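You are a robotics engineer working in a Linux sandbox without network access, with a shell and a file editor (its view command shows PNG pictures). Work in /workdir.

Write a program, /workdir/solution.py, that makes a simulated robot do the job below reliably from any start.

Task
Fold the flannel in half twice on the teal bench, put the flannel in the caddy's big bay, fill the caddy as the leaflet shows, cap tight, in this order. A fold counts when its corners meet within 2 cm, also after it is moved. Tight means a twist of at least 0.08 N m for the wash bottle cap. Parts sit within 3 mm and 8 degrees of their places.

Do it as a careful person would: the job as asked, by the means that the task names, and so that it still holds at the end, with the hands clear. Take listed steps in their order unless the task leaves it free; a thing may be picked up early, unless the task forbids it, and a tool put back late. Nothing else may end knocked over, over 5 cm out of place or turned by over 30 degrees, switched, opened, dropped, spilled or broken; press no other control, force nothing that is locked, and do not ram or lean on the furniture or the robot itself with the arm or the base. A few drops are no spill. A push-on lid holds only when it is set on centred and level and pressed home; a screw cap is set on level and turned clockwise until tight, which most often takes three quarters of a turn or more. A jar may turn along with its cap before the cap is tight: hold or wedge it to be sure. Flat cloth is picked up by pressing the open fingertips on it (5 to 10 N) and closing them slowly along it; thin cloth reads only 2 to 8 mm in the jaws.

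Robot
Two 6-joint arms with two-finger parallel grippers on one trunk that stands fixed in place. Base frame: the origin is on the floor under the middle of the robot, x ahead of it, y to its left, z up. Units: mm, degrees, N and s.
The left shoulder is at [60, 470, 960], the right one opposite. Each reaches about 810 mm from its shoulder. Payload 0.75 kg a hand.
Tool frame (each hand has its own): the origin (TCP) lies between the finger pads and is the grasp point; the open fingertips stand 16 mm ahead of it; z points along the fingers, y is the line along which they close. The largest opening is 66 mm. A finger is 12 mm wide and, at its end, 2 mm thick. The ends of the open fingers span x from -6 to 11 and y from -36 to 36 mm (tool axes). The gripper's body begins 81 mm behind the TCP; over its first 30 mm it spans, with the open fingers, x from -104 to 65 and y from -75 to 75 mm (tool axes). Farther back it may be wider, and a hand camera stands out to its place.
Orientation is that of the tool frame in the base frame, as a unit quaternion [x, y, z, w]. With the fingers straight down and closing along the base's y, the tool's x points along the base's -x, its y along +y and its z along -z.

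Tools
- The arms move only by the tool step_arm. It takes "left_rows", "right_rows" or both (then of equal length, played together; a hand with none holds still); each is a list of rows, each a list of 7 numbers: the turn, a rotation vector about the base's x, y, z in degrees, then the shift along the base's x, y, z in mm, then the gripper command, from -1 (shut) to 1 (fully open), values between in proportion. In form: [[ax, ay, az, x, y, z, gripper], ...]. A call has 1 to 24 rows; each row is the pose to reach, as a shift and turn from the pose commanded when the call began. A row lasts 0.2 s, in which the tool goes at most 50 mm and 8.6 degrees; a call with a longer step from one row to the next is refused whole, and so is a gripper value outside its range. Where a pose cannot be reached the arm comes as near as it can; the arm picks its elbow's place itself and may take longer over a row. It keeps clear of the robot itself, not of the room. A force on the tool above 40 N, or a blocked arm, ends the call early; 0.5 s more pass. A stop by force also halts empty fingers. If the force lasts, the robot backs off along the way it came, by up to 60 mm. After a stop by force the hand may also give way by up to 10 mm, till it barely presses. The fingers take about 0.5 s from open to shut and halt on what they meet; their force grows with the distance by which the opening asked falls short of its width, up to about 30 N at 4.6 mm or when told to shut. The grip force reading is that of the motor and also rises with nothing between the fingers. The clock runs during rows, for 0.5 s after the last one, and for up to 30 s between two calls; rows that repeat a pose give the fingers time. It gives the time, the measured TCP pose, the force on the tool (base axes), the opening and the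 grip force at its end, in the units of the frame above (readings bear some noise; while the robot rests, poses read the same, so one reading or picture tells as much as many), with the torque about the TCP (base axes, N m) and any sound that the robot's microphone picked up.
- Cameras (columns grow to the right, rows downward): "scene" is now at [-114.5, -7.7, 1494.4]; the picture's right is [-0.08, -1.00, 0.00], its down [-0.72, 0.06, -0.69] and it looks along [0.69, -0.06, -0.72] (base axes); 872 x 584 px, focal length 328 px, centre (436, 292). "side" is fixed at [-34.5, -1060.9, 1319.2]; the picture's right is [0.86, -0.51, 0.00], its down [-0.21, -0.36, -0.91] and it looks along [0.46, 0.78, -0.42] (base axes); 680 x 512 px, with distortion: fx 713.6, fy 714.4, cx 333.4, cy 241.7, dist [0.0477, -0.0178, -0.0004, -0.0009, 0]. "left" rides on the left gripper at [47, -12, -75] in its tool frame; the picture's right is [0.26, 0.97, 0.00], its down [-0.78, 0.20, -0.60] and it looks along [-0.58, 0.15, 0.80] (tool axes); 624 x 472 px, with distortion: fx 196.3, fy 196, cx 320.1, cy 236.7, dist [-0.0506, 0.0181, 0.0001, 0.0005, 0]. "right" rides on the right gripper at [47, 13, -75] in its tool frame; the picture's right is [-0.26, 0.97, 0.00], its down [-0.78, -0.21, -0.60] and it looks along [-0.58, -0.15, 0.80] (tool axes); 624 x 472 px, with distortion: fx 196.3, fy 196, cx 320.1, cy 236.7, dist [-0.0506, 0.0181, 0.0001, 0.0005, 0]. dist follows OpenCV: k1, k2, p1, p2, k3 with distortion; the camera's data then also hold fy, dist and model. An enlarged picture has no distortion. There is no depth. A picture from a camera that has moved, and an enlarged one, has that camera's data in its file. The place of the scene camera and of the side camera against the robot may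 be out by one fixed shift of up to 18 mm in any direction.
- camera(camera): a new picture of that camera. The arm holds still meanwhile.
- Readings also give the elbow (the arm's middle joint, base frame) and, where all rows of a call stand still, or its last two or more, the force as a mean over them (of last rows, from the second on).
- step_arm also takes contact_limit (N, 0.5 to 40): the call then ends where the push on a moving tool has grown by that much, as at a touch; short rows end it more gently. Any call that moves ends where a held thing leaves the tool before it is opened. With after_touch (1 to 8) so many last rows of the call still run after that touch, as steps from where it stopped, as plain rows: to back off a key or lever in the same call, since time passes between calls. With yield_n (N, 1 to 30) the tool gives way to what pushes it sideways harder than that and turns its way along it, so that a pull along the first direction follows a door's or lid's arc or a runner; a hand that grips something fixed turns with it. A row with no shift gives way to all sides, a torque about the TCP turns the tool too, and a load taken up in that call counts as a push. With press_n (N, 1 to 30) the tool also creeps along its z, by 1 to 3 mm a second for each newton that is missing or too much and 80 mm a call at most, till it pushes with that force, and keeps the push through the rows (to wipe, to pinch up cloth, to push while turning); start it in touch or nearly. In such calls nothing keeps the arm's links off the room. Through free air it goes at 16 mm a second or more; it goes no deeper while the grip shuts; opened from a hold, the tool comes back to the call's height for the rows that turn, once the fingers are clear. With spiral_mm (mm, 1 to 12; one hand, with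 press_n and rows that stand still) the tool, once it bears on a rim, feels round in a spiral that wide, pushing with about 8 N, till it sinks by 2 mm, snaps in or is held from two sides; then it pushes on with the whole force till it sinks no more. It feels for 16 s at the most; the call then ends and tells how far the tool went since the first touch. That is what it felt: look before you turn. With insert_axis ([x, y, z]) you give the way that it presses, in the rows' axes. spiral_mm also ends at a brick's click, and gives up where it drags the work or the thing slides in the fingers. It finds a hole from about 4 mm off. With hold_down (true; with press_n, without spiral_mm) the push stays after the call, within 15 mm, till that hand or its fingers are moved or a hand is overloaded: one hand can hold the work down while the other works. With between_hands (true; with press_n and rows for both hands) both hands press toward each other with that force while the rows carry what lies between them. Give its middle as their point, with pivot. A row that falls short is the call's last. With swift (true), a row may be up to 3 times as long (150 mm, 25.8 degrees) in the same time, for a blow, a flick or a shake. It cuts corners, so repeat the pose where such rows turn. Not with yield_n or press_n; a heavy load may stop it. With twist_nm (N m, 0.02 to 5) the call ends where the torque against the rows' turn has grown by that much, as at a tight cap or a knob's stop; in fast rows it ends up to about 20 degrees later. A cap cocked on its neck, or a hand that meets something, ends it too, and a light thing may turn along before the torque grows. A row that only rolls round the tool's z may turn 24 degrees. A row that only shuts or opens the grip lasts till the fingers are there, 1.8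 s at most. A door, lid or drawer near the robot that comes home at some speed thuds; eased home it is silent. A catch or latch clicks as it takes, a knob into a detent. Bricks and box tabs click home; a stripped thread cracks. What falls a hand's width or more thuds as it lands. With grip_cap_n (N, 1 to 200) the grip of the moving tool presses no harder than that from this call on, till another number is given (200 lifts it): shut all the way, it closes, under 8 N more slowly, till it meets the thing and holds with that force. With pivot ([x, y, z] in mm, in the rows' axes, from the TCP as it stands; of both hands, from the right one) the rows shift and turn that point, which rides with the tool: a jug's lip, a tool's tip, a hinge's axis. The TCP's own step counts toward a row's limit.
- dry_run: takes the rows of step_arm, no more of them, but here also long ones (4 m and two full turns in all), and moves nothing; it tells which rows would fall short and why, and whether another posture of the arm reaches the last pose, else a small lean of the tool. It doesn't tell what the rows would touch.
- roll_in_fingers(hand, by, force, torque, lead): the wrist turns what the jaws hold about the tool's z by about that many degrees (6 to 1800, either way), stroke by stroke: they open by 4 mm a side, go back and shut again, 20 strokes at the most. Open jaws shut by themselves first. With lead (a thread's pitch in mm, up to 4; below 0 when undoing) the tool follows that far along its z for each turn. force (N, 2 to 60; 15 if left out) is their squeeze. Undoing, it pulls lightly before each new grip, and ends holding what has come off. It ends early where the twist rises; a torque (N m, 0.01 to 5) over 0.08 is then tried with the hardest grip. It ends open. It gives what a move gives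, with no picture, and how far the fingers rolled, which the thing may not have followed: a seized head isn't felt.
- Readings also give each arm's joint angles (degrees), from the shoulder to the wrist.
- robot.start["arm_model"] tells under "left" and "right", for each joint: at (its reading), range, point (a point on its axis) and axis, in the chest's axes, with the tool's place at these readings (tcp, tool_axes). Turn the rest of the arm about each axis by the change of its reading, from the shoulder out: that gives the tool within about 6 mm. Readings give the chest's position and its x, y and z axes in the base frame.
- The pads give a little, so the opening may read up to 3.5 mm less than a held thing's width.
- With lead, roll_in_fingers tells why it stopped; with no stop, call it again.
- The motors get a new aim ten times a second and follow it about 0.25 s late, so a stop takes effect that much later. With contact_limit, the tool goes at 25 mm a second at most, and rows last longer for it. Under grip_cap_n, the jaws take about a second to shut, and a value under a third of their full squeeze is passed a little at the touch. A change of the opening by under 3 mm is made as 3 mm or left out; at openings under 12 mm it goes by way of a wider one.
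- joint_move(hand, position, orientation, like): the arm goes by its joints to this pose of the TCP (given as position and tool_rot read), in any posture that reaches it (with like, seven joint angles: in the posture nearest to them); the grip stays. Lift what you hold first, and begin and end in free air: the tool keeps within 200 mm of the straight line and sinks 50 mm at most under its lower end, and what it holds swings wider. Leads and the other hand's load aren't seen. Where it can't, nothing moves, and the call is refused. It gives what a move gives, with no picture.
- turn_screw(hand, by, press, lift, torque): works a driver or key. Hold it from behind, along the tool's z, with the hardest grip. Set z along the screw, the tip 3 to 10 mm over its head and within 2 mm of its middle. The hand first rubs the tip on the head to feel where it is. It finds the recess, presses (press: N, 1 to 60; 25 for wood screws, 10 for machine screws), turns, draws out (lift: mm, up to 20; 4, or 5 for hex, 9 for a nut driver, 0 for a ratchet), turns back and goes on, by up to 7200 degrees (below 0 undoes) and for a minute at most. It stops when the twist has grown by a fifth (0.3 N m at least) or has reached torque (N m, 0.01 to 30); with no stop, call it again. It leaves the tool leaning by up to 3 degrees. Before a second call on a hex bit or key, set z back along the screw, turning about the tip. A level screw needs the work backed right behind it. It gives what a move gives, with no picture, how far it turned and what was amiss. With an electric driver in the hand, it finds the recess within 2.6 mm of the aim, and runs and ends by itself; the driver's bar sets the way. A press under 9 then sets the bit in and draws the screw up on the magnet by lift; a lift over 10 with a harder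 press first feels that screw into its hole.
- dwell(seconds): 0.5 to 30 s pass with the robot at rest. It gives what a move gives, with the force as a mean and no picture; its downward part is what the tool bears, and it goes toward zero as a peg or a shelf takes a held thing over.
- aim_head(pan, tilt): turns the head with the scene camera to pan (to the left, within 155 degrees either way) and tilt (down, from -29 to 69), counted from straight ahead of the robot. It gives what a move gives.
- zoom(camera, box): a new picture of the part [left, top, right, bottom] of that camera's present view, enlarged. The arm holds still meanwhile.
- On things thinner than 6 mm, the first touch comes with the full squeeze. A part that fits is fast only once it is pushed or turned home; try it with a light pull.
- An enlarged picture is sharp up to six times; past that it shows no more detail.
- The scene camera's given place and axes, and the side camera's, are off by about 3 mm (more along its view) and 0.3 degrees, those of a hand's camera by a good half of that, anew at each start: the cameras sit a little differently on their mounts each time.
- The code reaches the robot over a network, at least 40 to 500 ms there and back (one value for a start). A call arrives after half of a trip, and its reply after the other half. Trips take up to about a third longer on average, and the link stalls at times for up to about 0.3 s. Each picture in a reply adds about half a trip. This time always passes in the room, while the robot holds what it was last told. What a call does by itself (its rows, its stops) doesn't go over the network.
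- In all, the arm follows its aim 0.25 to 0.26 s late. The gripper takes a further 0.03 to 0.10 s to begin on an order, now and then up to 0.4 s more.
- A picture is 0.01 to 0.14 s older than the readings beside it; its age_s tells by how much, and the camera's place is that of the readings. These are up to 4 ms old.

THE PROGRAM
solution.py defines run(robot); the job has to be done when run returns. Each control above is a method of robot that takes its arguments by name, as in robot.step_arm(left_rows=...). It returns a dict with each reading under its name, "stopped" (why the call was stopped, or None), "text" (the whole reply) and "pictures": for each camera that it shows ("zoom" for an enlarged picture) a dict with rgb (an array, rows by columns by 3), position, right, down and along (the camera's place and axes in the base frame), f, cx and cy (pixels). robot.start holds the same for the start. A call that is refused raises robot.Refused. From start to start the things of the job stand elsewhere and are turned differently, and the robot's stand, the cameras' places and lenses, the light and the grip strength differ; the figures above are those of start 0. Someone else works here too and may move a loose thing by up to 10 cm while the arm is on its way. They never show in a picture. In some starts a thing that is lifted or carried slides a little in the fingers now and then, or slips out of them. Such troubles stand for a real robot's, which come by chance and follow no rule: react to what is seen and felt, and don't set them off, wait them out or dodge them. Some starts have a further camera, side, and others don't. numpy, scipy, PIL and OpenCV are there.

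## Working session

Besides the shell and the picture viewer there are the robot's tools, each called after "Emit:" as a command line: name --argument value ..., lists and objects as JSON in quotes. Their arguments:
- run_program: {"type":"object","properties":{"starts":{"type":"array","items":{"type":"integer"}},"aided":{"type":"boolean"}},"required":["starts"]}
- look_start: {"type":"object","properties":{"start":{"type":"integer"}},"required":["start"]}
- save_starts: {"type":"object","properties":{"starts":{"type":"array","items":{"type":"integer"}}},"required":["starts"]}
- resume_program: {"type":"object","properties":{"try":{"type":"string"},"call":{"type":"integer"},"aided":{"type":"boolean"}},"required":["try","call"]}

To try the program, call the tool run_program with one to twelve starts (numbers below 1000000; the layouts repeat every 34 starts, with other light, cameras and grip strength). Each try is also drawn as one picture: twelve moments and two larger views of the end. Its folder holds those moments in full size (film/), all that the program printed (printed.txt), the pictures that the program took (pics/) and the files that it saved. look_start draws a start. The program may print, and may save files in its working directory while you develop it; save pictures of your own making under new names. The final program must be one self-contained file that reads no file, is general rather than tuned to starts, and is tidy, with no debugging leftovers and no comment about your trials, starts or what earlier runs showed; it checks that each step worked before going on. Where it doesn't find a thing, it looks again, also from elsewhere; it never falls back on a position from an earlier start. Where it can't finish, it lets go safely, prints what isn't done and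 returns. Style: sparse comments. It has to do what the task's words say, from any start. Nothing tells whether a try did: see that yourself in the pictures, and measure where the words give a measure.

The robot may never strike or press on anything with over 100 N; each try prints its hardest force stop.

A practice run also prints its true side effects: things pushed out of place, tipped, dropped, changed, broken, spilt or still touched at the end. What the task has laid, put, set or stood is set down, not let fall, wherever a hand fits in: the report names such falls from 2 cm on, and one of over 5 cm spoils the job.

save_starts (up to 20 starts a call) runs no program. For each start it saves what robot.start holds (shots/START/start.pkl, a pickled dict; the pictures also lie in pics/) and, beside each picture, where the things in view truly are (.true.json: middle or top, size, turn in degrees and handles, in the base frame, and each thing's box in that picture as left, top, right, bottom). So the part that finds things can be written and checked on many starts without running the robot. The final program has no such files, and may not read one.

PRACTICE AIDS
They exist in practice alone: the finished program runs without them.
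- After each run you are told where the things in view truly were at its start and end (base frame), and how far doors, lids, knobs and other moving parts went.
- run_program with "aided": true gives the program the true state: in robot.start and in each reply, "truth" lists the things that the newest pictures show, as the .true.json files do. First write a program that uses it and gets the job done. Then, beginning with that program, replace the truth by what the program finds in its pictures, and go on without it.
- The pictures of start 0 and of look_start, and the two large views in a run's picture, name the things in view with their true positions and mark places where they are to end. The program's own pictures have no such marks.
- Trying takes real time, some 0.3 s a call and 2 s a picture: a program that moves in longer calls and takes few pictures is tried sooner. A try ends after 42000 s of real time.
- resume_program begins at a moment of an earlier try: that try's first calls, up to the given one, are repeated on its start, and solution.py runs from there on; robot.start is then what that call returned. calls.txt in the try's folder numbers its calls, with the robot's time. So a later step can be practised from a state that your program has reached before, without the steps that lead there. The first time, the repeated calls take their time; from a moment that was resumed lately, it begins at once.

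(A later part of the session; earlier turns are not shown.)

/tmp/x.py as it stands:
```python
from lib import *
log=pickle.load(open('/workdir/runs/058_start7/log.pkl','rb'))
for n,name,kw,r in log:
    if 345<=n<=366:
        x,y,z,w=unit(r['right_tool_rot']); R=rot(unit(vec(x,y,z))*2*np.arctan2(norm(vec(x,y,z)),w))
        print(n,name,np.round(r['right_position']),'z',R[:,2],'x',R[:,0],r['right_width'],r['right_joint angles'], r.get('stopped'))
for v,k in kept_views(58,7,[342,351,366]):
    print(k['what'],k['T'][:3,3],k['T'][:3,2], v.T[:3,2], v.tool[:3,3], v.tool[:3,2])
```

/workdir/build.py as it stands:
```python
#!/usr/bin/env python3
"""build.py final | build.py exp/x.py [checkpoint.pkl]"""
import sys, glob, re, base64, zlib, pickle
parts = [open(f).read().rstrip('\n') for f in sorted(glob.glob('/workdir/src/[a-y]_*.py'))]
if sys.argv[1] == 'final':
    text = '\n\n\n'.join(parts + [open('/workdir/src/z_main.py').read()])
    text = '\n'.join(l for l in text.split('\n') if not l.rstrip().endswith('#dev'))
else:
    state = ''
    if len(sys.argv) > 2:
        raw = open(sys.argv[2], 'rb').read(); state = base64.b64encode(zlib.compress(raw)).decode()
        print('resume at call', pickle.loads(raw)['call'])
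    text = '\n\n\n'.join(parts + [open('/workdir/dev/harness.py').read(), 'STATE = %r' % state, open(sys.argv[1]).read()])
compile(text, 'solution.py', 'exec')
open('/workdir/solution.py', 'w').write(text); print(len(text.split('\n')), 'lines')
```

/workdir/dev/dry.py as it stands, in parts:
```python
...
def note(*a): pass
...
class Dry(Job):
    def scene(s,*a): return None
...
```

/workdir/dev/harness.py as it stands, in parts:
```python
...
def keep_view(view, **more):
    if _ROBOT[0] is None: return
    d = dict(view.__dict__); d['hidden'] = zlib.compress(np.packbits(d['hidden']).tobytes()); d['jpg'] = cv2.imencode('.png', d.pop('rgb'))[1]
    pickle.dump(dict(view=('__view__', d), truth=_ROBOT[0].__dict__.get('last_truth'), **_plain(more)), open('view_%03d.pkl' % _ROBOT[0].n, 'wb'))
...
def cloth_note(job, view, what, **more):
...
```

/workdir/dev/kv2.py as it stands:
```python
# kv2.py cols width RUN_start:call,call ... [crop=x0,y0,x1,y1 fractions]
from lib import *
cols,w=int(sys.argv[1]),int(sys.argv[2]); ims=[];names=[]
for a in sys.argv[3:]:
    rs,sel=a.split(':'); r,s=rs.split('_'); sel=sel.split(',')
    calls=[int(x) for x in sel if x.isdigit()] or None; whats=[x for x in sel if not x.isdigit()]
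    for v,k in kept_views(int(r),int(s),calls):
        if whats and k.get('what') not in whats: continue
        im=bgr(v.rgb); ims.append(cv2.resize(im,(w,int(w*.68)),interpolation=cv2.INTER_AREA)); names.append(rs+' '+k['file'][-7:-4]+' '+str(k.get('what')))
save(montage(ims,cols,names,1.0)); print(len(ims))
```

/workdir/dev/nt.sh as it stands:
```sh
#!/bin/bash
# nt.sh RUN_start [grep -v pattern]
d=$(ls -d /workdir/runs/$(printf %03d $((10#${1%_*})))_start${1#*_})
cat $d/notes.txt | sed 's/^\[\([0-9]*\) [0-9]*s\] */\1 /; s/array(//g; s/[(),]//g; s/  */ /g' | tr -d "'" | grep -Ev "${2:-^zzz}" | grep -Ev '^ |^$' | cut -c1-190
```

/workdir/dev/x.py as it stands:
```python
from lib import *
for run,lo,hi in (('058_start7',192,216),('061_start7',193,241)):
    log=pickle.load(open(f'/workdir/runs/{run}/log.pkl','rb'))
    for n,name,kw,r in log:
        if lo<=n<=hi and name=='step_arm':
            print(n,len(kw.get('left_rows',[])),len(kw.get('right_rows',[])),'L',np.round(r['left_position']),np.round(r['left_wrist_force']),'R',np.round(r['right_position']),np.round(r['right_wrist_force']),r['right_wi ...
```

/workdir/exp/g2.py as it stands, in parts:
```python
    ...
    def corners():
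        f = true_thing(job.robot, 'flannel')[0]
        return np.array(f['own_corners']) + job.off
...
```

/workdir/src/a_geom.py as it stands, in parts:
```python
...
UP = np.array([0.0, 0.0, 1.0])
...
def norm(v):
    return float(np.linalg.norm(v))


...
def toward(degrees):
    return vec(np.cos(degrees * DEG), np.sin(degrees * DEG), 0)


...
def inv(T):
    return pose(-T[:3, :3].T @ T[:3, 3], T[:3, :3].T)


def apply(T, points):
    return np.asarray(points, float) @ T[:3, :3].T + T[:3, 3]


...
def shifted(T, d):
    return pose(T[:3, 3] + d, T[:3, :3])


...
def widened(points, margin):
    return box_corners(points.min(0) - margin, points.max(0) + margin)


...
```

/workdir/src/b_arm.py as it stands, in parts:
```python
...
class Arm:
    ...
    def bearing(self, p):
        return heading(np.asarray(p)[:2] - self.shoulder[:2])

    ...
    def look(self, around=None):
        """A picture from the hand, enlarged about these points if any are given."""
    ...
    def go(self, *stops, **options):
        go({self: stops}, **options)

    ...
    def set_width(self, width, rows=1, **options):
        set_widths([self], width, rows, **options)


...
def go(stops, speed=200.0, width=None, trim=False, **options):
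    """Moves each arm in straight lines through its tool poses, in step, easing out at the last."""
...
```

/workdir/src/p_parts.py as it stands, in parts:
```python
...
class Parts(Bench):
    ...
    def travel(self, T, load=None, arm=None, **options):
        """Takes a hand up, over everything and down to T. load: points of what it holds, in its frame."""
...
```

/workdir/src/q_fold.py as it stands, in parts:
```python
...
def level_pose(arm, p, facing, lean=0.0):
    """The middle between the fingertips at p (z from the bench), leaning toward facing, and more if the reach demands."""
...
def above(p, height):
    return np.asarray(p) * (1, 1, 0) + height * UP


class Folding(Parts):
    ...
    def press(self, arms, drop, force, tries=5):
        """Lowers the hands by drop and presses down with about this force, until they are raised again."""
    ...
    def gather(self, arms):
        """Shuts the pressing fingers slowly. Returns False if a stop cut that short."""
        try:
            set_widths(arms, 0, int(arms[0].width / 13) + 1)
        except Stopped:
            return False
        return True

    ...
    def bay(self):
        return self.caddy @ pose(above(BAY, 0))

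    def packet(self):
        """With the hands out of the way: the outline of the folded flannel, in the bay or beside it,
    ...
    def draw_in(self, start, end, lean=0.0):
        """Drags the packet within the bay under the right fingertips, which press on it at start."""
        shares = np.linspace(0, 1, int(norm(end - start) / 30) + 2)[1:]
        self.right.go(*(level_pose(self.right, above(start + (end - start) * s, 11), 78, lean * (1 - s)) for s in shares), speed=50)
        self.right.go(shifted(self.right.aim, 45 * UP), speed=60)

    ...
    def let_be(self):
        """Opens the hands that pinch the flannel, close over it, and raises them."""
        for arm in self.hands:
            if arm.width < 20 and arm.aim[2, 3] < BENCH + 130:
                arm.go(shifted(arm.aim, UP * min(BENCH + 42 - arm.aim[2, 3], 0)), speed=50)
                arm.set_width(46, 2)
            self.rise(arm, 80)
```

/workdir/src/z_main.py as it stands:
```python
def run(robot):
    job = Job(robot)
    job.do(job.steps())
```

```bash
cd /workdir/dev; ./nt.sh 072_13 'settle|TRUE'; python3 corners.py 072_13; python3 zc.py 5 320 60 72_13:hand,packet
```

```text
212 follow 0.91 811 [ 0.02 -0.01 0.06 0.04 0.02 0. ]
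212 packet 0.50074744 [[-68.0 54.0] [-70.0 -77.0] [83.0 -93.0] [74.0 75.0]] [159. 168.] 1.16 48.59
212 true in bay [[80.0 55.0 11.0] [69.0 74.0 19.0] [73.0 55.0 20.0] [75.0 51.0 9.0]]
215 press [left 11.6 push 3.0 f 3.0 [-4.2 6.2]]
217 tip [50.75 69.75 13.65] [ 6.2 -7.7 -2.2]
219 tip [47.94 82.28 14.68] [ 9.3 -11. -2.7]
226 follow 0.88 568 [ 0.2 3.57 -0.07 0.01 -0.02 1.08]
226 packet 0.2584474 [[-101.0 97.0] [-133.0 -72.0] [104.0 -100.0] [102.0 97.0]] [241.14 205.83] -3.12 51.54
226 true in bay [[78.0 83.0 11.0] [65.0 94.0 26.0] [70.0 84.0 20.0] [73.0 78.0 9.0]]
226 END wall 35.31 cpu 2.49
== 072_13
212 packet    A[ 5 4 2]        D[ -6 23 10]     C[ -2 4 11]      zB 9 max 26 (2d 24)
218 look      A[ 5 4 1]        D[ -7 17 16]     C[ -2 3 8]       zB 9 max 25 (2d 19)
220 look      A[ 5 4 2]        D[ -7 15 16]     C[ -2 7 8]       zB 9 max 23 (2d 16)
226 packet    A[ 5 5 2]        D[ -7 17 17]     C[ -2 6 11]      zB 9 max 25 (2d 18)
5
```

View /workdir/tmp/a.png

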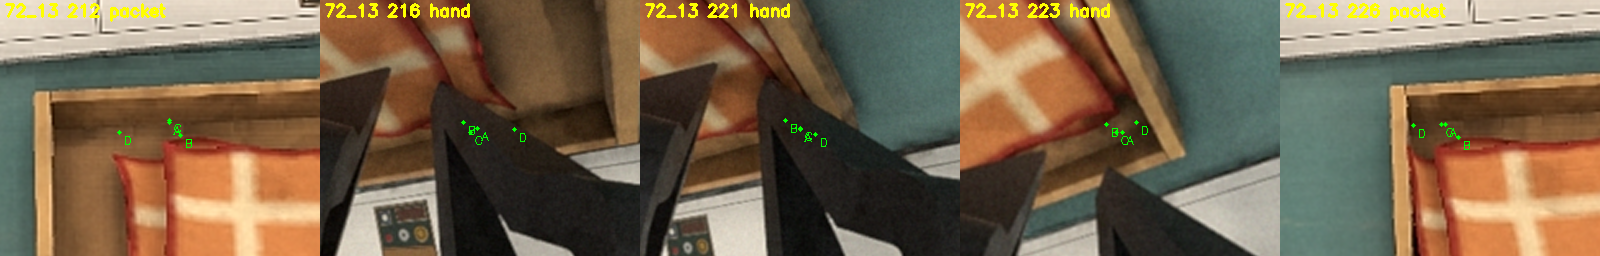

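```bash
cd /workdir
cat > exp/v1.py <<'E'
V = dict(inset=3, width=42, force=6, pin=131, lift=52, back=14, press=70, iron=0)

def snap(job, what='look'):
    cloth_note(job, job.scene(widened(apply(job.bay, [(0, 130, 0)]), 130)), what)

def cross(self, outline):
    left, right = self.hands
    ahead, inward = toward(outline.yaw), toward(outline.yaw + 90)
    pin, crease = outline.corners[3] - 36 * ahead - 26 * inward, outline.corners[1:3].mean(0) + V['inset'] * inward
    way = self.bay[:3, 1] * (V['pin'] - apply(inv(self.bay), pin)[1])
    pin = pin - ahead * np.clip(1.4 * (norm((pin + way - left.shoulder)[:2]) - 718), 0, 40)
    facings = {left: left.bearing(pin + way) - 10, right: right.bearing(crease) + 10}

    def at(arm, p, height):
        return level_pose(arm, above(p, height), facings[arm], 38 if arm is left else 30)

    self.travel(at(left, pin, 50), arm=left, width=30)
    self.travel(at(right, crease, 50), arm=right, width=V['width'])
    go({left: [at(left, pin, 16)], right: [at(right, crease, 26)]}, speed=60, trim=True)
    self.press([left], 13, 6, 3)
    keep_view(right.look(widened(crease[None], 60)), what='hand')
    self.press([right], 24, V['force'], 3)
    keep_view(right.look(widened(crease[None], 60)), what='hand')
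    self.gather([right])
    keep_view(right.look(widened(crease[None], 60)), what='hand')
    right.go(at(right, crease + 8 * inward, 30), at(right, crease + 20 * inward, V['lift']), speed=50)
    note('  crease', right.width); snap(self)
    if right.width < 1.2:
        return self.let_be()
    go({left: [at(left, pin + way * s, 3) for s in (0.55, 1)],
        right: [at(right, crease + way * s + slack * inward, height) for s, slack, height in ((0.55, 20, V['lift']), (1, 12, 30))]}, speed=50)
    snap(self)
    right.set_width(42, 3)
    start = apply(self.bay, (apply(inv(self.bay), crease)[0] + 12, V['press'], 0))
    right.go(shifted(right.aim, 22 * UP), speed=60)
    go({left: [at(left, pin + way + V['back'] * inward, 3)], right: [level_pose(right, above(start, 45), 78, 37)]}, speed=50)
    snap(self)
    right.go(level_pose(right, above(start, 25), 78, 37), speed=50, trim=True)
    self.press([right], 14, 5, 3)
    left.go(shifted(left.aim, 50 * UP), speed=60)
    self.draw_in(start, apply(self.bay, (12, -58, 0)), 37)
    snap(self)

def experiment(job):
    outline, _ = job.packet()
    cross(job, outline)
E
./build.py exp/v1.py runs/058_start7/ck_beside.pkl
```

```text
resume at call 191
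2279 lines
```

Emit:
resume_program --try "058_start7" --call 191 --aided true

```text
start 7: the program ran to its end; ended at 362 s after 20 calls; force stops 0; side effects: none; picture: runs/073_start7/film.png
truly, at the start (base frame, mm): flannel middle [402.0, 266.0, 741.0], its own corners [[246.0, 423.0, 741.0], [245.0, 121.0, 741.0], [549.0, 115.0, 741.0], [549.0, 417.0, 743.0]], 100% lying open; teal bench top [520.0, 80.0, 740.0], turned -90.0 degrees; caddy's big bay top [451.0, -70.0, 748.0], turned -90.0 degrees; velvet record brush middle [242.0, -269.0, 758.0], turned -115.0 degrees; record wash bottle middle [383.0, -223.0, 780.0], turned -107.0 degrees; record weight middle [517.0, -308.0, 758.0], turned -141.0 degrees; spindle adapter middle [575.0, -392.0, 749.0], turned -51.0 degrees; spindle adapter middle [320.0, -273.0, 749.0], turned -163.0 degrees; stylus brush middle [401.0, -404.0, 760.0], turned 43.0 degrees; wash bottle cap middle [670.0, -215.0, 749.0], turned -3.0 degrees; brush stand middle [495.0, -235.0, 749.0], turned 180.0 degrees; record care caddy middle [385.0, -70.0, 761.0], turned -90.0 degrees
truly, at the end (base frame, mm): flannel middle [448.0, 146.0, 745.0], its own corners [[522.0, 210.0, 742.0], [522.0, 220.0, 750.0], [521.0, 212.0, 753.0], [514.0, 204.0, 741.0]], 27% lying open; teal bench top [520.0, 80.0, 740.0], turned -90.0 degrees; caddy's big bay top [451.0, -70.0, 748.0], turned -90.0 degrees; velvet record brush middle [242.0, -269.0, 758.0], turned -115.0 degrees; record wash bottle middle [383.0, -223.0, 780.0], turned -107.0 degrees; record weight middle [517.0, -308.0, 758.0], turned -141.0 degrees; spindle adapter middle [575.0, -392.0, 749.0], turned -51.0 degrees; spindle adapter middle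 [320.0, -273.0, 749.0], turned -163.0 degrees; stylus brush middle [401.0, -404.0, 760.0], turned 43.0 degrees; wash bottle cap middle [670.0, -215.0, 749.0], turned -3.0 degrees; record care caddy middle [385.0, -70.0, 761.0], turned -90.0 degrees; leaflet middle [698.0, 66.0, 873.0], turned -88.0 degrees; brush stand middle [495.0, -235.0, 749.0], turned 180.0 degrees
```

```bash
cd /workdir/dev; ./nt.sh 073_7 'settle|TRUE|follow'; python3 corners.py 073_7; python3 kv2.py 4 400 73_7:hand,look
```

```text
192 packet 0.50002575 [[-73.0 298.0] [-92.0 157.0] [60.0 137.0] [65.0 286.0]] [159.89 151.73] -5.51 70.66
196 press [left 2.4 push 6.0 f 4.3 [-3.6 2.3]]
197 press [left 2.3 push 7.7 f 2.8 [-3.1 2.5]]
198 press [left 2.1 push 10.9 f 3.6 [-2.8 3.1]]
200 press [right 0.1 push 6.0 f 4.0 [-5.9 -8.7]]
201 press [right 0.0 push 8.0 f 3.8 [-6.3 -9. ]]
202 press [right -0.8 push 10.2 f 2.1 [-0.1 0. ]]
206 crease 0.00
211 END wall 49.12 cpu 1.76
== 073_7
192 packet    A[ 7 6 2]        D[ 7 16 10]      C[ 7 7 12]       zB 1 max 20 (2d 17)
207 look      A[ 9 5 1]        D[ 7 16 4]       C[ 6 9 13]       zB 1 max 18 (2d 18)
4
```

View /workdir/tmp/a.png

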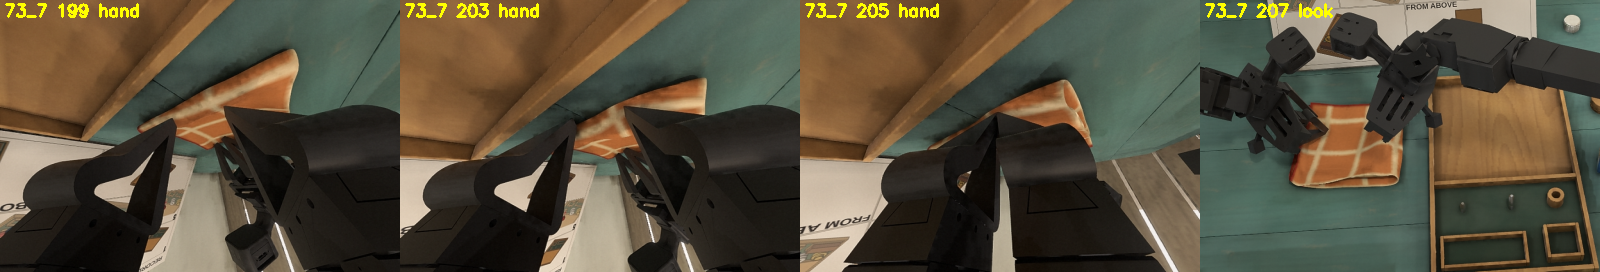

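```bash
cd /workdir; wc -l src/*.py; cat src/q_fold.py
```

```text
   239 src/a_geom.py
   322 src/b_arm.py
   224 src/c_fit.py
   181 src/d_shapes.py
    79 src/e_room.py
   109 src/f_flannel.py
   109 src/m_bench.py
   413 src/p_parts.py
   415 src/q_fold.py
    25 src/y_job.py
     3 src/z_main.py
  2119 total
# ---------------------------------------------------------------- folding

TURNED_OVER = pose(R=np.diag([-1.0, 1.0, -1.0]))
TURNED_ROUND = pose(R=np.diag([-1.0, -1.0, 1.0]))
# For so many layers: the jaws' opening, how far in from the left and right they pinch, their forward tilt, their push.
PINCHES = {1: (36, (26, 26), 1, 5), 2: (48, (16, 26), 3, 7)}
# For the left and right end of the edge that is laid: how far it will unroll from the hand; its aim, ahead and to the
# left of the corner below (inner layers stand out, and the top one draws back on the way into the bay); what a miss weighs.
LAYS = {1: ((50, 43), [(-1, 5, 0), (3, 5, 0)], [(1, 1), (1, 0)]),
        2: ((31, 31), [(0, 8, 0), (5, 8, 0)], [(0.2, 0.2), (1, 1)])}
# Where a laid corner is patted: so far ahead of it, and so far in from its side.
PATS = {1: ((-10, 15), (-9, 5)), 2: ((-2, 4), (5, 2))}


def tip_pose(arm, p, yaw=0.0, width=0.0, lean=10.0, dip=0.0):
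    """The hand turned to the other one, jaws along yaw, its nearer fingertip at p (z from the bench).
    It leans further, and then tips forward, as far as its reach demands."""
    side = np.sign(arm.shoulder[1])
    for total in np.arange(lean, 85):
        over = min(total, max(lean, 35))
        R = rot(np.cross(toward(yaw), UP) * (dip + total - over) * DEG) @ hand_pose(p, yaw - 90 * side, over)[:3, :3]
        T = pose(p + UP * (BENCH + 6 * np.sin(over * DEG)), R) @ pose((-4, side * width / 2, -TIP))
        if arm.stretch(T) < -8:
            break
    return T


def level_pose(arm, p, facing, lean=0.0):
    """The middle between the fingertips at p (z from the bench), leaning toward facing, and more if the reach demands."""
    for lean in np.arange(lean, 60, 0.5):
        T = hand_pose(p + UP * (BENCH + 6 * np.sin(lean * DEG)), facing, lean) @ pose((-4, 0, -TIP))
        if arm.stretch(T) < -10:
            break
    return T


def above(p, height):
    return np.asarray(p) * (1, 1, 0) + height * UP


class Folding(Parts):
    """Folds the flannel with both hands, always from its near edge to its far one, in a lane beside the caddy."""

    def __init__(self, robot):
        super().__init__(robot)
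        self.pattern = self.hold = None

    @property
    def lane(self):
        """The near edge before a fold, the far edge after it, and the right edge."""
        x, y = self.caddy[:2, 3]
        return max(292, x - 155), min(max(450, x - 10), 410 - 1.1 * y), y + 143

    def flannel(self, height):
        """With the hands out of the way: a view of the flannel on the bench, and its outline."""
        self.park_both()
        low, high = self.caddy[:3, 3] + vec(-240, 60, 0), self.caddy[:3, 3] + vec(260, 700, 0)
        view = self.scene(box_corners(low, high))
        view.hide(apply(self.caddy, box_corners((-165, -103, 0), (165, 103, RIM))), 2)
        view.hide(apply(self.leaflet, PAGE * (1, 1, 0.94) + 18 * UP), 0)
        points = flannel_points(view, low, high, height)
        if len(points) < 8000:
            raise Trouble("the flannel was not found")
        outline = Outline(points)
        note('outline', outline.corners[:, :2].round().tolist(), 2 * outline.half[:2], outline.yaw); cloth_note(self, view, 'flannel', seen=outline.corners)  #dev
        return view, outline

    # Hands on the cloth

    def poses(self, points, yaw=0.0, share=25.0, **shape):
        """Poses for the hands at these points. Close together they lean apart, the right one by share at least."""
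        poses = {arm: tip_pose(arm, p, yaw, **shape) for arm, p in points.items()}
        if len(points) == 2 and norm(points[self.left] - points[self.right]) < 200:
            poses[self.right] = tip_pose(self.right, points[self.right], yaw, lean=share, **shape)
            lean = np.degrees(np.arcsin(poses[self.right][:3, 2] @ toward(yaw + 90)))
            poses[self.left] = tip_pose(self.left, points[self.left], yaw, lean=max(64 - lean, 20), **shape)
        return poses

    def move(self, stops, speed, yaw=0.0, trim=False, arms=None, **shape):
        poses = [self.poses(points, yaw, **shape) for points in stops]
        go({arm: [P[arm] for P in poses] for arm in arms or stops[0]}, speed=speed, width=shape.get("width"), trim=trim)

    def hover(self, points, yaw=0.0, **shape):
        for arm, T in self.poses(points, yaw, **shape).items():
            self.travel(T, arm=arm, width=shape.get("width", 0))

    def press(self, arms, drop, force, tries=5):
        """Lowers the hands by drop and presses down with about this force, until they are raised again."""
        free = {arm: np.clip(arm.value("wrist_force")[2], 1.5, 6) for arm in arms}
        more = dict.fromkeys(arms, force)
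        for lower in [drop] + [0] * (tries - 1):
            for arm in more:
                arm.push += more[arm]
            if lower:
                go({arm: [shifted(arm.aim, -UP * lower)] for arm in more}, speed=30)
            else:
                play({arm: ([arm.holding(arm.goal)], arm.grip) for arm in more})
            short = {arm: force + free[arm] - arm.value("wrist_force")[2] for arm in more}
            note('  press', [(a.side, '%.1f push %.1f f %.1f' % (tip_height(a), a.push, force - short[a]), a.value('wrist_force')[:2]) for a in more])  #dev
            more = {arm: max(min(short[arm], force), (580 / norm((arm.aim[:3, 3] - arm.shoulder)[:2])) ** 2)
                    for arm in more if short[arm] > force / 5}
            if not more:
                break

    def tow(self, arm, spot, shift, height):
        """Pulls the flannel along by a spot near its leading edge, under the shut fingertips."""
        T = hand_pose(above(spot, BENCH + height + 2), heading(shift), 20) @ pose((-4, 0, -TIP))
        self.travel(shifted(T, 40 * UP), arm=arm, width=0)
        arm.go(shifted(T, 10 * UP), speed=80)
        self.press([arm], 10 + height, 8)
        arm.go(shifted(arm.aim, shift), speed=40)
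        note('  towed', shift, arm.value('wrist_force'), tip_height(arm))  #dev
        arm.go(shifted(arm.aim, 50 * UP), speed=80)

    def slide(self, outline, end, spots):
        """Drags the folded flannel to this pose under the shut fingertips, set on these spots of it.
        Where the leaflet leaves too little room, the hands draw it back, or draw it up into a wave."""
        def least(T):
            return apply(T, SQUARE * outline.half).min(0) * vec(1, 1, 0)

        change = gap(end, outline.T)
        bound = np.minimum(least(outline.T), least(end))
        path = [nudged(outline.T, change * s) for s in np.linspace(0, 1, int(norm(change * vec(1, 1, 0, 0, 0, 190)) / 25) + 2)]
        path = [shifted(T, np.maximum(bound - least(T), 0)) for T in path]

        def at(T, height):
            rim = apply(T, lattice(-outline.half, outline.half * (1, 1, 0), 10))
            local = apply(inv(self.leaflet), rim) * (1 / self.leaflet[0, 0], 1, 0)
            over = max(np.minimum(local[:, 0] + 8, 1.5 * (255 - local[:, 1])).max(), 0) * (T is not path[0])
            points = {arm: above(apply(T, spot), height) for arm, spot in spots.items()}
            return {arm: p - toward(0) * np.clip(p[0] - 304, 0, over) for arm, p in points.items()}

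        self.hover(at(path[0], 40))
        self.move([at(path[0], 12)], 80)
        self.press(spots, 11, 5)
        self.move([at(T, 1) for T in path[1:]], 70)
        note('  slid', [(a.side, a.value('wrist_force')) for a in spots])  #dev
        self.move([at(path[-1], 50)], 80)

    def pat(self, corners, yaw, layers):
        """Presses these corners flat with the shut fingertips."""
        for ahead, inset in PATS[layers]:
            def at(height):
                return {arm: above(p + ahead * toward(yaw) - np.sign(arm.shoulder[1]) * inset * toward(yaw + 90), height)
                        for arm, p in corners.items()}

            self.move([at(32)], 80, yaw, width=0)
            self.move([at(22)], 60, yaw, True, width=0)
            self.press(corners, 22, 6, 1)
            self.move([at(32)], 80, yaw, width=0)
            cloth_note(self, self.scene(widened(np.array(list(corners.values())), 50)), 'patted')  #dev

    def corner(self, arm, guess, ahead, inward, layers, inset=14):
        view = arm.look(widened(guess[None], 65))
        view.hide(apply(self.caddy, box_corners((-165, -103, 0), (165, 103, RIM))), 6)
        seen = corner_in(view, guess, ahead, inward, 1.5 * layers, inset)
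        note('  corner', arm.side, seen if seen is None else (seen[:2], (seen - guess)[:2])); keep_view(view, what='corner', guess=guess, seen=seen)  #dev
        return seen

    def gather(self, arms):
        """Shuts the pressing fingers slowly. Returns False if a stop cut that short."""
        try:
            set_widths(arms, 0, int(arms[0].width / 13) + 1)
        except Stopped:
            return False
        return True

    def pinch(self, outline, layers):
        """Pinches up the near edge, with all its layers, by its two corners.
        Returns False if it is no longer where the outline has it."""
        (width, insets, dip, force), yaw = PINCHES[layers], outline.yaw
        ahead, inward = toward(yaw), {self.left: toward(yaw - 90), self.right: toward(yaw + 90)}
        corners, inset, missing = dict(zip(self.hands, outline.corners)), dict(zip(self.hands, insets)), self.hands

        def at(height, forward=0.0):
            return {arm: above(corners[arm] + inset[arm] * inward[arm] + (forward - 5.5) * ahead, height) for arm in self.hands}

        def left_behind(arm):
            seen = self.corner(arm, corners[arm], ahead, inward[arm], layers)
            return seen is not None and (seen - corners[arm]) @ (ahead + inward[arm]) < 20

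        self.hover(at(40), yaw, width=width, dip=dip)
        for attempt in range(6):
            for arm in missing:
                seen = self.corner(arm, corners[arm], ahead, inward[arm], layers, inset[arm])
                if not attempt and (seen is None or norm(seen - corners[arm]) > 16):
                    return False
                corners[arm] = corners[arm] if seen is None else seen
            self.move([at(7 + layers)], 60, yaw, True, missing, width=width, dip=dip)
            self.press(missing, 7 + layers, force + min(attempt, 3))
            note('  tips', [(a.side, apply(a.T, (4, -np.sign(a.shoulder[1]) * width / 2, TIP)) - at(BENCH)[a]) for a in missing])  #dev
            if self.gather(missing):
                note('  shut', self.left.width, self.right.width)  #dev
                self.move([at(35, width / 2 + 8)], 60, yaw)
                missing = [arm for arm in self.hands if arm.width < 1.1 * min(layers, 2) or layers > 1 and left_behind(arm)]
                note('  pinched', self.left.width, self.right.width, [a.side for a in missing])  #dev
                if not missing:
                    self.hold = norm(corners[self.left] - corners[self.right]) / 2 - vec(*insets)
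                    return True
                self.move([at(4 + 2 * layers, width / 2 + 8)], 50, yaw)
            set_widths(missing, width, 2)
            self.move([at(40)], 60, yaw, False, missing, width=width, dip=dip)
        raise Trouble("the flannel could not be pinched up")

    def apart(self, middle, yaw=0.0):
        return {arm: middle + toward(yaw + 90) * out for arm, out in zip(self.hands, self.hold * (1, -1))}

    def unroll(self, points, yaw):
        """Opens the jaws forward from where the nearer fingers are, so that the pinched edge unrolls."""
        widths = vec(12, 22, 34, 50)
        poses = [self.poses(points, yaw, width=width) for width in widths]
        play({arm: (arm.commands([P[arm] for P in poses]), arm.grip_for(widths)) for arm in self.hands})

    def far_corners(self, marks, layers):
        """The far corners of the part that lies on the bench, as the hands see them near these marks."""
        seen = [self.corner(arm, mark, toward(180), toward(way), layers) for arm, mark, way in zip(self.hands, marks, (-90, 90))]
        return np.array([mark if p is None else p for mark, p in zip(marks, seen)])

    def fold(self, outline, layers, turned, patch, ends):
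        """Lays the held edge on the far one, and anew while it misses. turned: the pose of the pattern on the turned
        part if all were exact; patch: the bounds of a piece that will lie flat; ends: the two ends of the held edge."""
        (_, far, edge), (bites, spare, weights) = self.lane, map(np.array, LAYS[layers])
        track, low = edge + outline.half[1] - 3, 7 + 4 * layers
        cramp = max(450 - far, 0)
        self.move([self.apart(vec(far - back + cramp, track, height + cramp)) for back, height in ((190, 85), (232, 100))], 90)
        self.move([self.apart(vec(far - 130, track, 92))], 80)
        marks = self.far_corners(above(apply(flat_pose(far - HALF, track) @ turned, ends), BENCH), layers)
        yaw = heading(marks[0] - marks[1]) - 90
        ahead, points = toward(yaw), self.apart(above((marks + spare).mean(0), low), yaw)
        points = {arm: points[arm] - ahead * bite for arm, bite in zip(self.hands, bites)}

        def arc(*stops):
            return [{arm: above(p - ahead * back, height) for arm, p in points.items()} for back, height in stops]

        for left in (3, 2, 1, 0):
            self.move(arc((45, 80), (17, 52), (4, 28), (0, low)), 70, yaw)
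            marks = self.far_corners(marks, layers)
            view = self.scene(widened(np.r_[marks, marks - (HALF, 0, 0)], 30))
            T, score = self.pattern.find(view, laid_on(ends, marks + UP * 5 * layers, turned) @ turned, *patch)
            at = apply(T, ends) if score > 0.45 else marks + spare
            hinge, misses = at.mean(0) - ahead * HALF, (marks + spare - at)[:, :2] * weights
            cloth_note(self, view, 'over', marks=marks, ends=at, lines=apply(T, self.pattern.patch(*patch)))  #dev
            ways = (np.stack([np.tile(ahead, (2, 1)), np.cross(UP, at - hinge)], -1)[:, :2] * weights[..., None]).reshape(4, 2)
            slip, turn = np.linalg.lstsq(ways, misses.ravel(), rcond=None)[0]
            note('  over', score, (marks + spare - at)[:, :2].round(1).tolist(), slip, turn / DEG)  #dev
            if not left or np.abs(ways @ (slip, turn)).max() < 2.8:
                break
            self.move(arc((25, 50), (70, 88)), 80, yaw)
            points = {arm: p + ahead * slip * 1.15 + np.cross(UP, p - hinge) * turn * 0.8 for arm, p in points.items()}
        checkpoint(self, 'over%d' % layers)  #dev
        self.unroll(points, yaw)
        points = {arm: points[arm] + ahead * ((end - points[arm]) @ ahead - 8) for arm, end in zip(self.hands, marks + spare)}
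        self.move([points], 50, yaw, width=44, dip=8)
        self.press(self.hands, low - 2 * layers, 4, 2)
        self.move(arc((0, 35)), 80, yaw, width=44, dip=8)
        cloth_note(self, self.scene(widened(marks, 30)), 'unrolled')  #dev
        corners = dict(zip(self.hands, at))
        if layers == 2:
            del corners[self.left]
            self.rise(self.left, 70)
            self.left.go(shifted(self.left.aim, vec(0, 60, 20)))
        self.pat(corners, yaw, layers)

    def first_fold(self):
        """Takes the open flannel, towing it first if its near corners are cramped or out of reach, and folds it."""
        least = max(self.left.error[6] + 265, self.caddy[0, 3] - 195)
        for _ in range(7):
            view, outline = self.flannel(2)
            if not outline.measures(2 * HALF + 10, 2 * HALF + 6, 20):
                raise Trouble("the flannel does not lie open and flat")
            outline.complete()
            self.pattern = self.pattern or Pattern(view, outline)
            lack = least - outline.corners[:2, 0].min()
            beyond = norm((outline.corners[1] - self.right.shoulder)[:2]) - 685
            if lack > 0:
                spot = apply(outline.T, (125, np.clip(12 * outline.yaw, -50, 110), 0))
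                self.tow(self.left, spot, toward(0) * (lack + 12), 0)
            elif beyond > 0:
                self.tow(self.left, apply(outline.T, (-30, -130, 0)), toward(-90) * (beyond + 15), 0)
            elif self.pinch(outline, 1):
                self.fold(outline, 1, TURNED_OVER, ((-85, -200), (-15, 200)), self.pattern.corners[:2])
                checkpoint(self, 'fold1')  #dev
                return
        raise Trouble("the flannel could not be taken by its corners")

    def turn(self):
        near, _, edge = self.lane
        view, outline = self.flannel(5)
        self.slide(outline, flat_pose(near + HALF, edge + HALF / 2, -94), {self.left: vec(-52, 110, 0), self.right: vec(55, -130, 0)})
        checkpoint(self, 'turned')  #dev

    def second_fold(self):
        self.turn()
        for _ in range(3):
            view, outline = self.flannel(5)
            if self.pinch(outline, 2):
                break
        turned = flat_pose(0, HALF / 2, -90, 0) @ TURNED_OVER @ TURNED_ROUND
        self.fold(outline, 2, turned, ((15, -85), (200, -15)), np.array([self.pattern.middles[1], self.pattern.corners[2]]))
        checkpoint(self, 'fold2')  #dev

    # Into the bay

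    @property
    def bay(self):
        return self.caddy @ pose(above(BAY, 0))

    def packet(self):
        """With the hands out of the way: the outline of the folded flannel, in the bay or beside it,
        and by how many quarter turns its loose corners, where the red hems meet, come to lie at the far left."""
        self.park_both()
        low, high = self.bay[:3, 3] + vec(-300, -115, 0), self.bay[:3, 3] + vec(135, 450, 0)
        view = self.scene(box_corners(low, high))
        wood = np.median(view.pick(redness(view), view.project(apply(self.caddy, lattice((-160, -100, RIM), (160, -100, RIM), 4)))))
        points = flannel_points(view, low, high, 12, np.clip(wood + 0.1, 0.5, 0.66))
        if len(points) < 8000:
            raise Trouble("the flannel was not found")
        outline, red = Outline(points), view.pick(redness(view), view.project(points + 12 * UP))
        view.hide(np.r_[points[::40], points[::40] + 30 * UP], 8)
        self.follow_caddy(view)
        hems = apply(inv(outline.T), points[red >= np.percentile(red, 95)]).mean(0)
        note('packet', wood, apply(inv(self.bay), outline.corners)[:, :2].round().tolist(), 2 * outline.half[:2], outline.yaw, heading(hems)); cloth_note(self, view, 'packet', seen=outline.corners)  #dev
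        return outline, round(wrap(45 - heading(hems)) / 90)

    def draw_in(self, start, end, lean=0.0):
        """Drags the packet within the bay under the right fingertips, which press on it at start."""
        shares = np.linspace(0, 1, int(norm(end - start) / 30) + 2)[1:]
        self.right.go(*(level_pose(self.right, above(start + (end - start) * s, 11), 78, lean * (1 - s)) for s in shares), speed=50)
        self.right.go(shifted(self.right.aim, 45 * UP), speed=60)

    def centre(self, outline):
        """Draws the packet, which is mostly inside the bay, to its middle."""
        arm, middle = self.right, apply(inv(self.bay), outline.corners.mean(0))
        start = middle + vec(0, min(40 - middle[1], 0), 0)
        start, end = apply(self.bay, [start, start - middle])
        self.travel(level_pose(arm, above(start, 60), 78), width=30)
        arm.go(level_pose(arm, above(start, 25), 78), speed=80, trim=True)
        self.press([arm], 14, 6)
        self.draw_in(start, end)

    def beside_bay(self):
        """Where the packet waits to cross the wall: nearer to the robot if the reach demands it."""
        for x in range(-4, -45, -4):
            if max(norm((apply(self.bay, (x + dx, y, 0)) - arm.shoulder)[:2])
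                   for arm, dx, y in ((self.left, 40, 130), (self.right, 0, 155))) < 715:
                break
        return self.bay @ pose((x, 221, 0))

    def cross_wall(self, outline):
        """The left hand presses the corners together and pushes, while the right one lifts the crease over the wall.
        Then the right one presses all layers inside the bay and draws the rest in."""
        left, right = self.hands
        ahead, inward = toward(outline.yaw), toward(outline.yaw + 90)
        pin, crease = outline.corners[3] - 36 * ahead - 26 * inward, outline.corners[1:3].mean(0) + 12 * inward
        way = self.bay[:3, 1] * (131 - apply(inv(self.bay), pin)[1])
        pin = pin - ahead * np.clip(1.4 * (norm((pin + way - left.shoulder)[:2]) - 718), 0, 40)
        facings = {left: left.bearing(pin + way) - 10, right: right.bearing(crease) + 10}

        def at(arm, p, height):
            return level_pose(arm, above(p, height), facings[arm], 38 if arm is left else 30)

        self.travel(at(left, pin, 50), arm=left, width=30)
        self.travel(at(right, crease, 50), arm=right, width=42)
        go({left: [at(left, pin, 16)], right: [at(right, crease, 15)]}, speed=60, trim=True)
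        self.press(self.hands, 13, 6, 3)
        if not self.gather([right]):
            return
        right.go(at(right, crease + 8 * inward, 30), at(right, crease + 20 * inward, 52), speed=50)
        note('  crease', right.width)  #dev
        if right.width < 1.2:
            return
        go({left: [at(left, pin + way * s, 3) for s in (0.55, 1)],
            right: [at(right, crease + way * s + slack * inward, height) for s, slack, height in ((0.55, 20, 52), (1, 12, 30))]}, speed=50)
        right.set_width(42, 3)
        start = apply(self.bay, (apply(inv(self.bay), crease)[0] + 12, 70, 0))
        right.go(shifted(right.aim, 22 * UP), speed=60)
        go({left: [at(left, pin + way + 14 * inward, 3)], right: [level_pose(right, above(start, 45), 78, 37)]}, speed=50)
        right.go(level_pose(right, above(start, 25), 78, 37), speed=50, trim=True)
        self.press([right], 14, 5, 3)
        cloth_note(self, self.scene(widened(outline.corners, 90)), 'pressed')  #dev
        left.go(shifted(left.aim, 50 * UP), speed=60)
        self.draw_in(start, apply(self.bay, (12, -58, 0)), 37)

    def stow(self):
        """Turns the packet's crease toward the caddy, and brings the packet over the wall into the bay."""
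        for _ in range(10):
            (outline, quarters), beside = self.packet(), self.beside_bay()
            local, miss = apply(inv(self.bay), outline.points), gap(outline.T, beside)
            if (np.abs(local[:, :2]) < (92, 95)).mean(0).min() > 0.995:
                checkpoint(self, 'stowed')  #dev
                return
            try:
                if np.percentile(local[:, 1], 20) < 45:
                    self.centre(outline)
                elif quarters:
                    spot = 62 * toward(30 if quarters > 0 else 100)
                    end = flat_pose(*outline.T[:2, 3], np.copysign(90, quarters))
                    self.slide(outline, end, {self.left: spot, self.right: -spot})
                elif np.abs(miss / vec(15, 10, 1, 1, 1, 8 * DEG)).max() > 1:
                    self.slide(outline, beside, {self.left: vec(30, 50, 0), self.right: vec(-45, -45, 0)})
                else:
                    checkpoint(self, 'beside')  #dev
                    self.cross_wall(outline)
            except Stopped as stop:
                note('STOPPED', stop)  #dev
            self.let_be()
        raise Trouble("the flannel could not be brought into the bay")

    def let_be(self):
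        """Opens the hands that pinch the flannel, close over it, and raises them."""
        for arm in self.hands:
            if arm.width < 20 and arm.aim[2, 3] < BENCH + 130:
                arm.go(shifted(arm.aim, UP * min(BENCH + 42 - arm.aim[2, 3], 0)), speed=50)
                arm.set_width(46, 2)
            self.rise(arm, 80)
```

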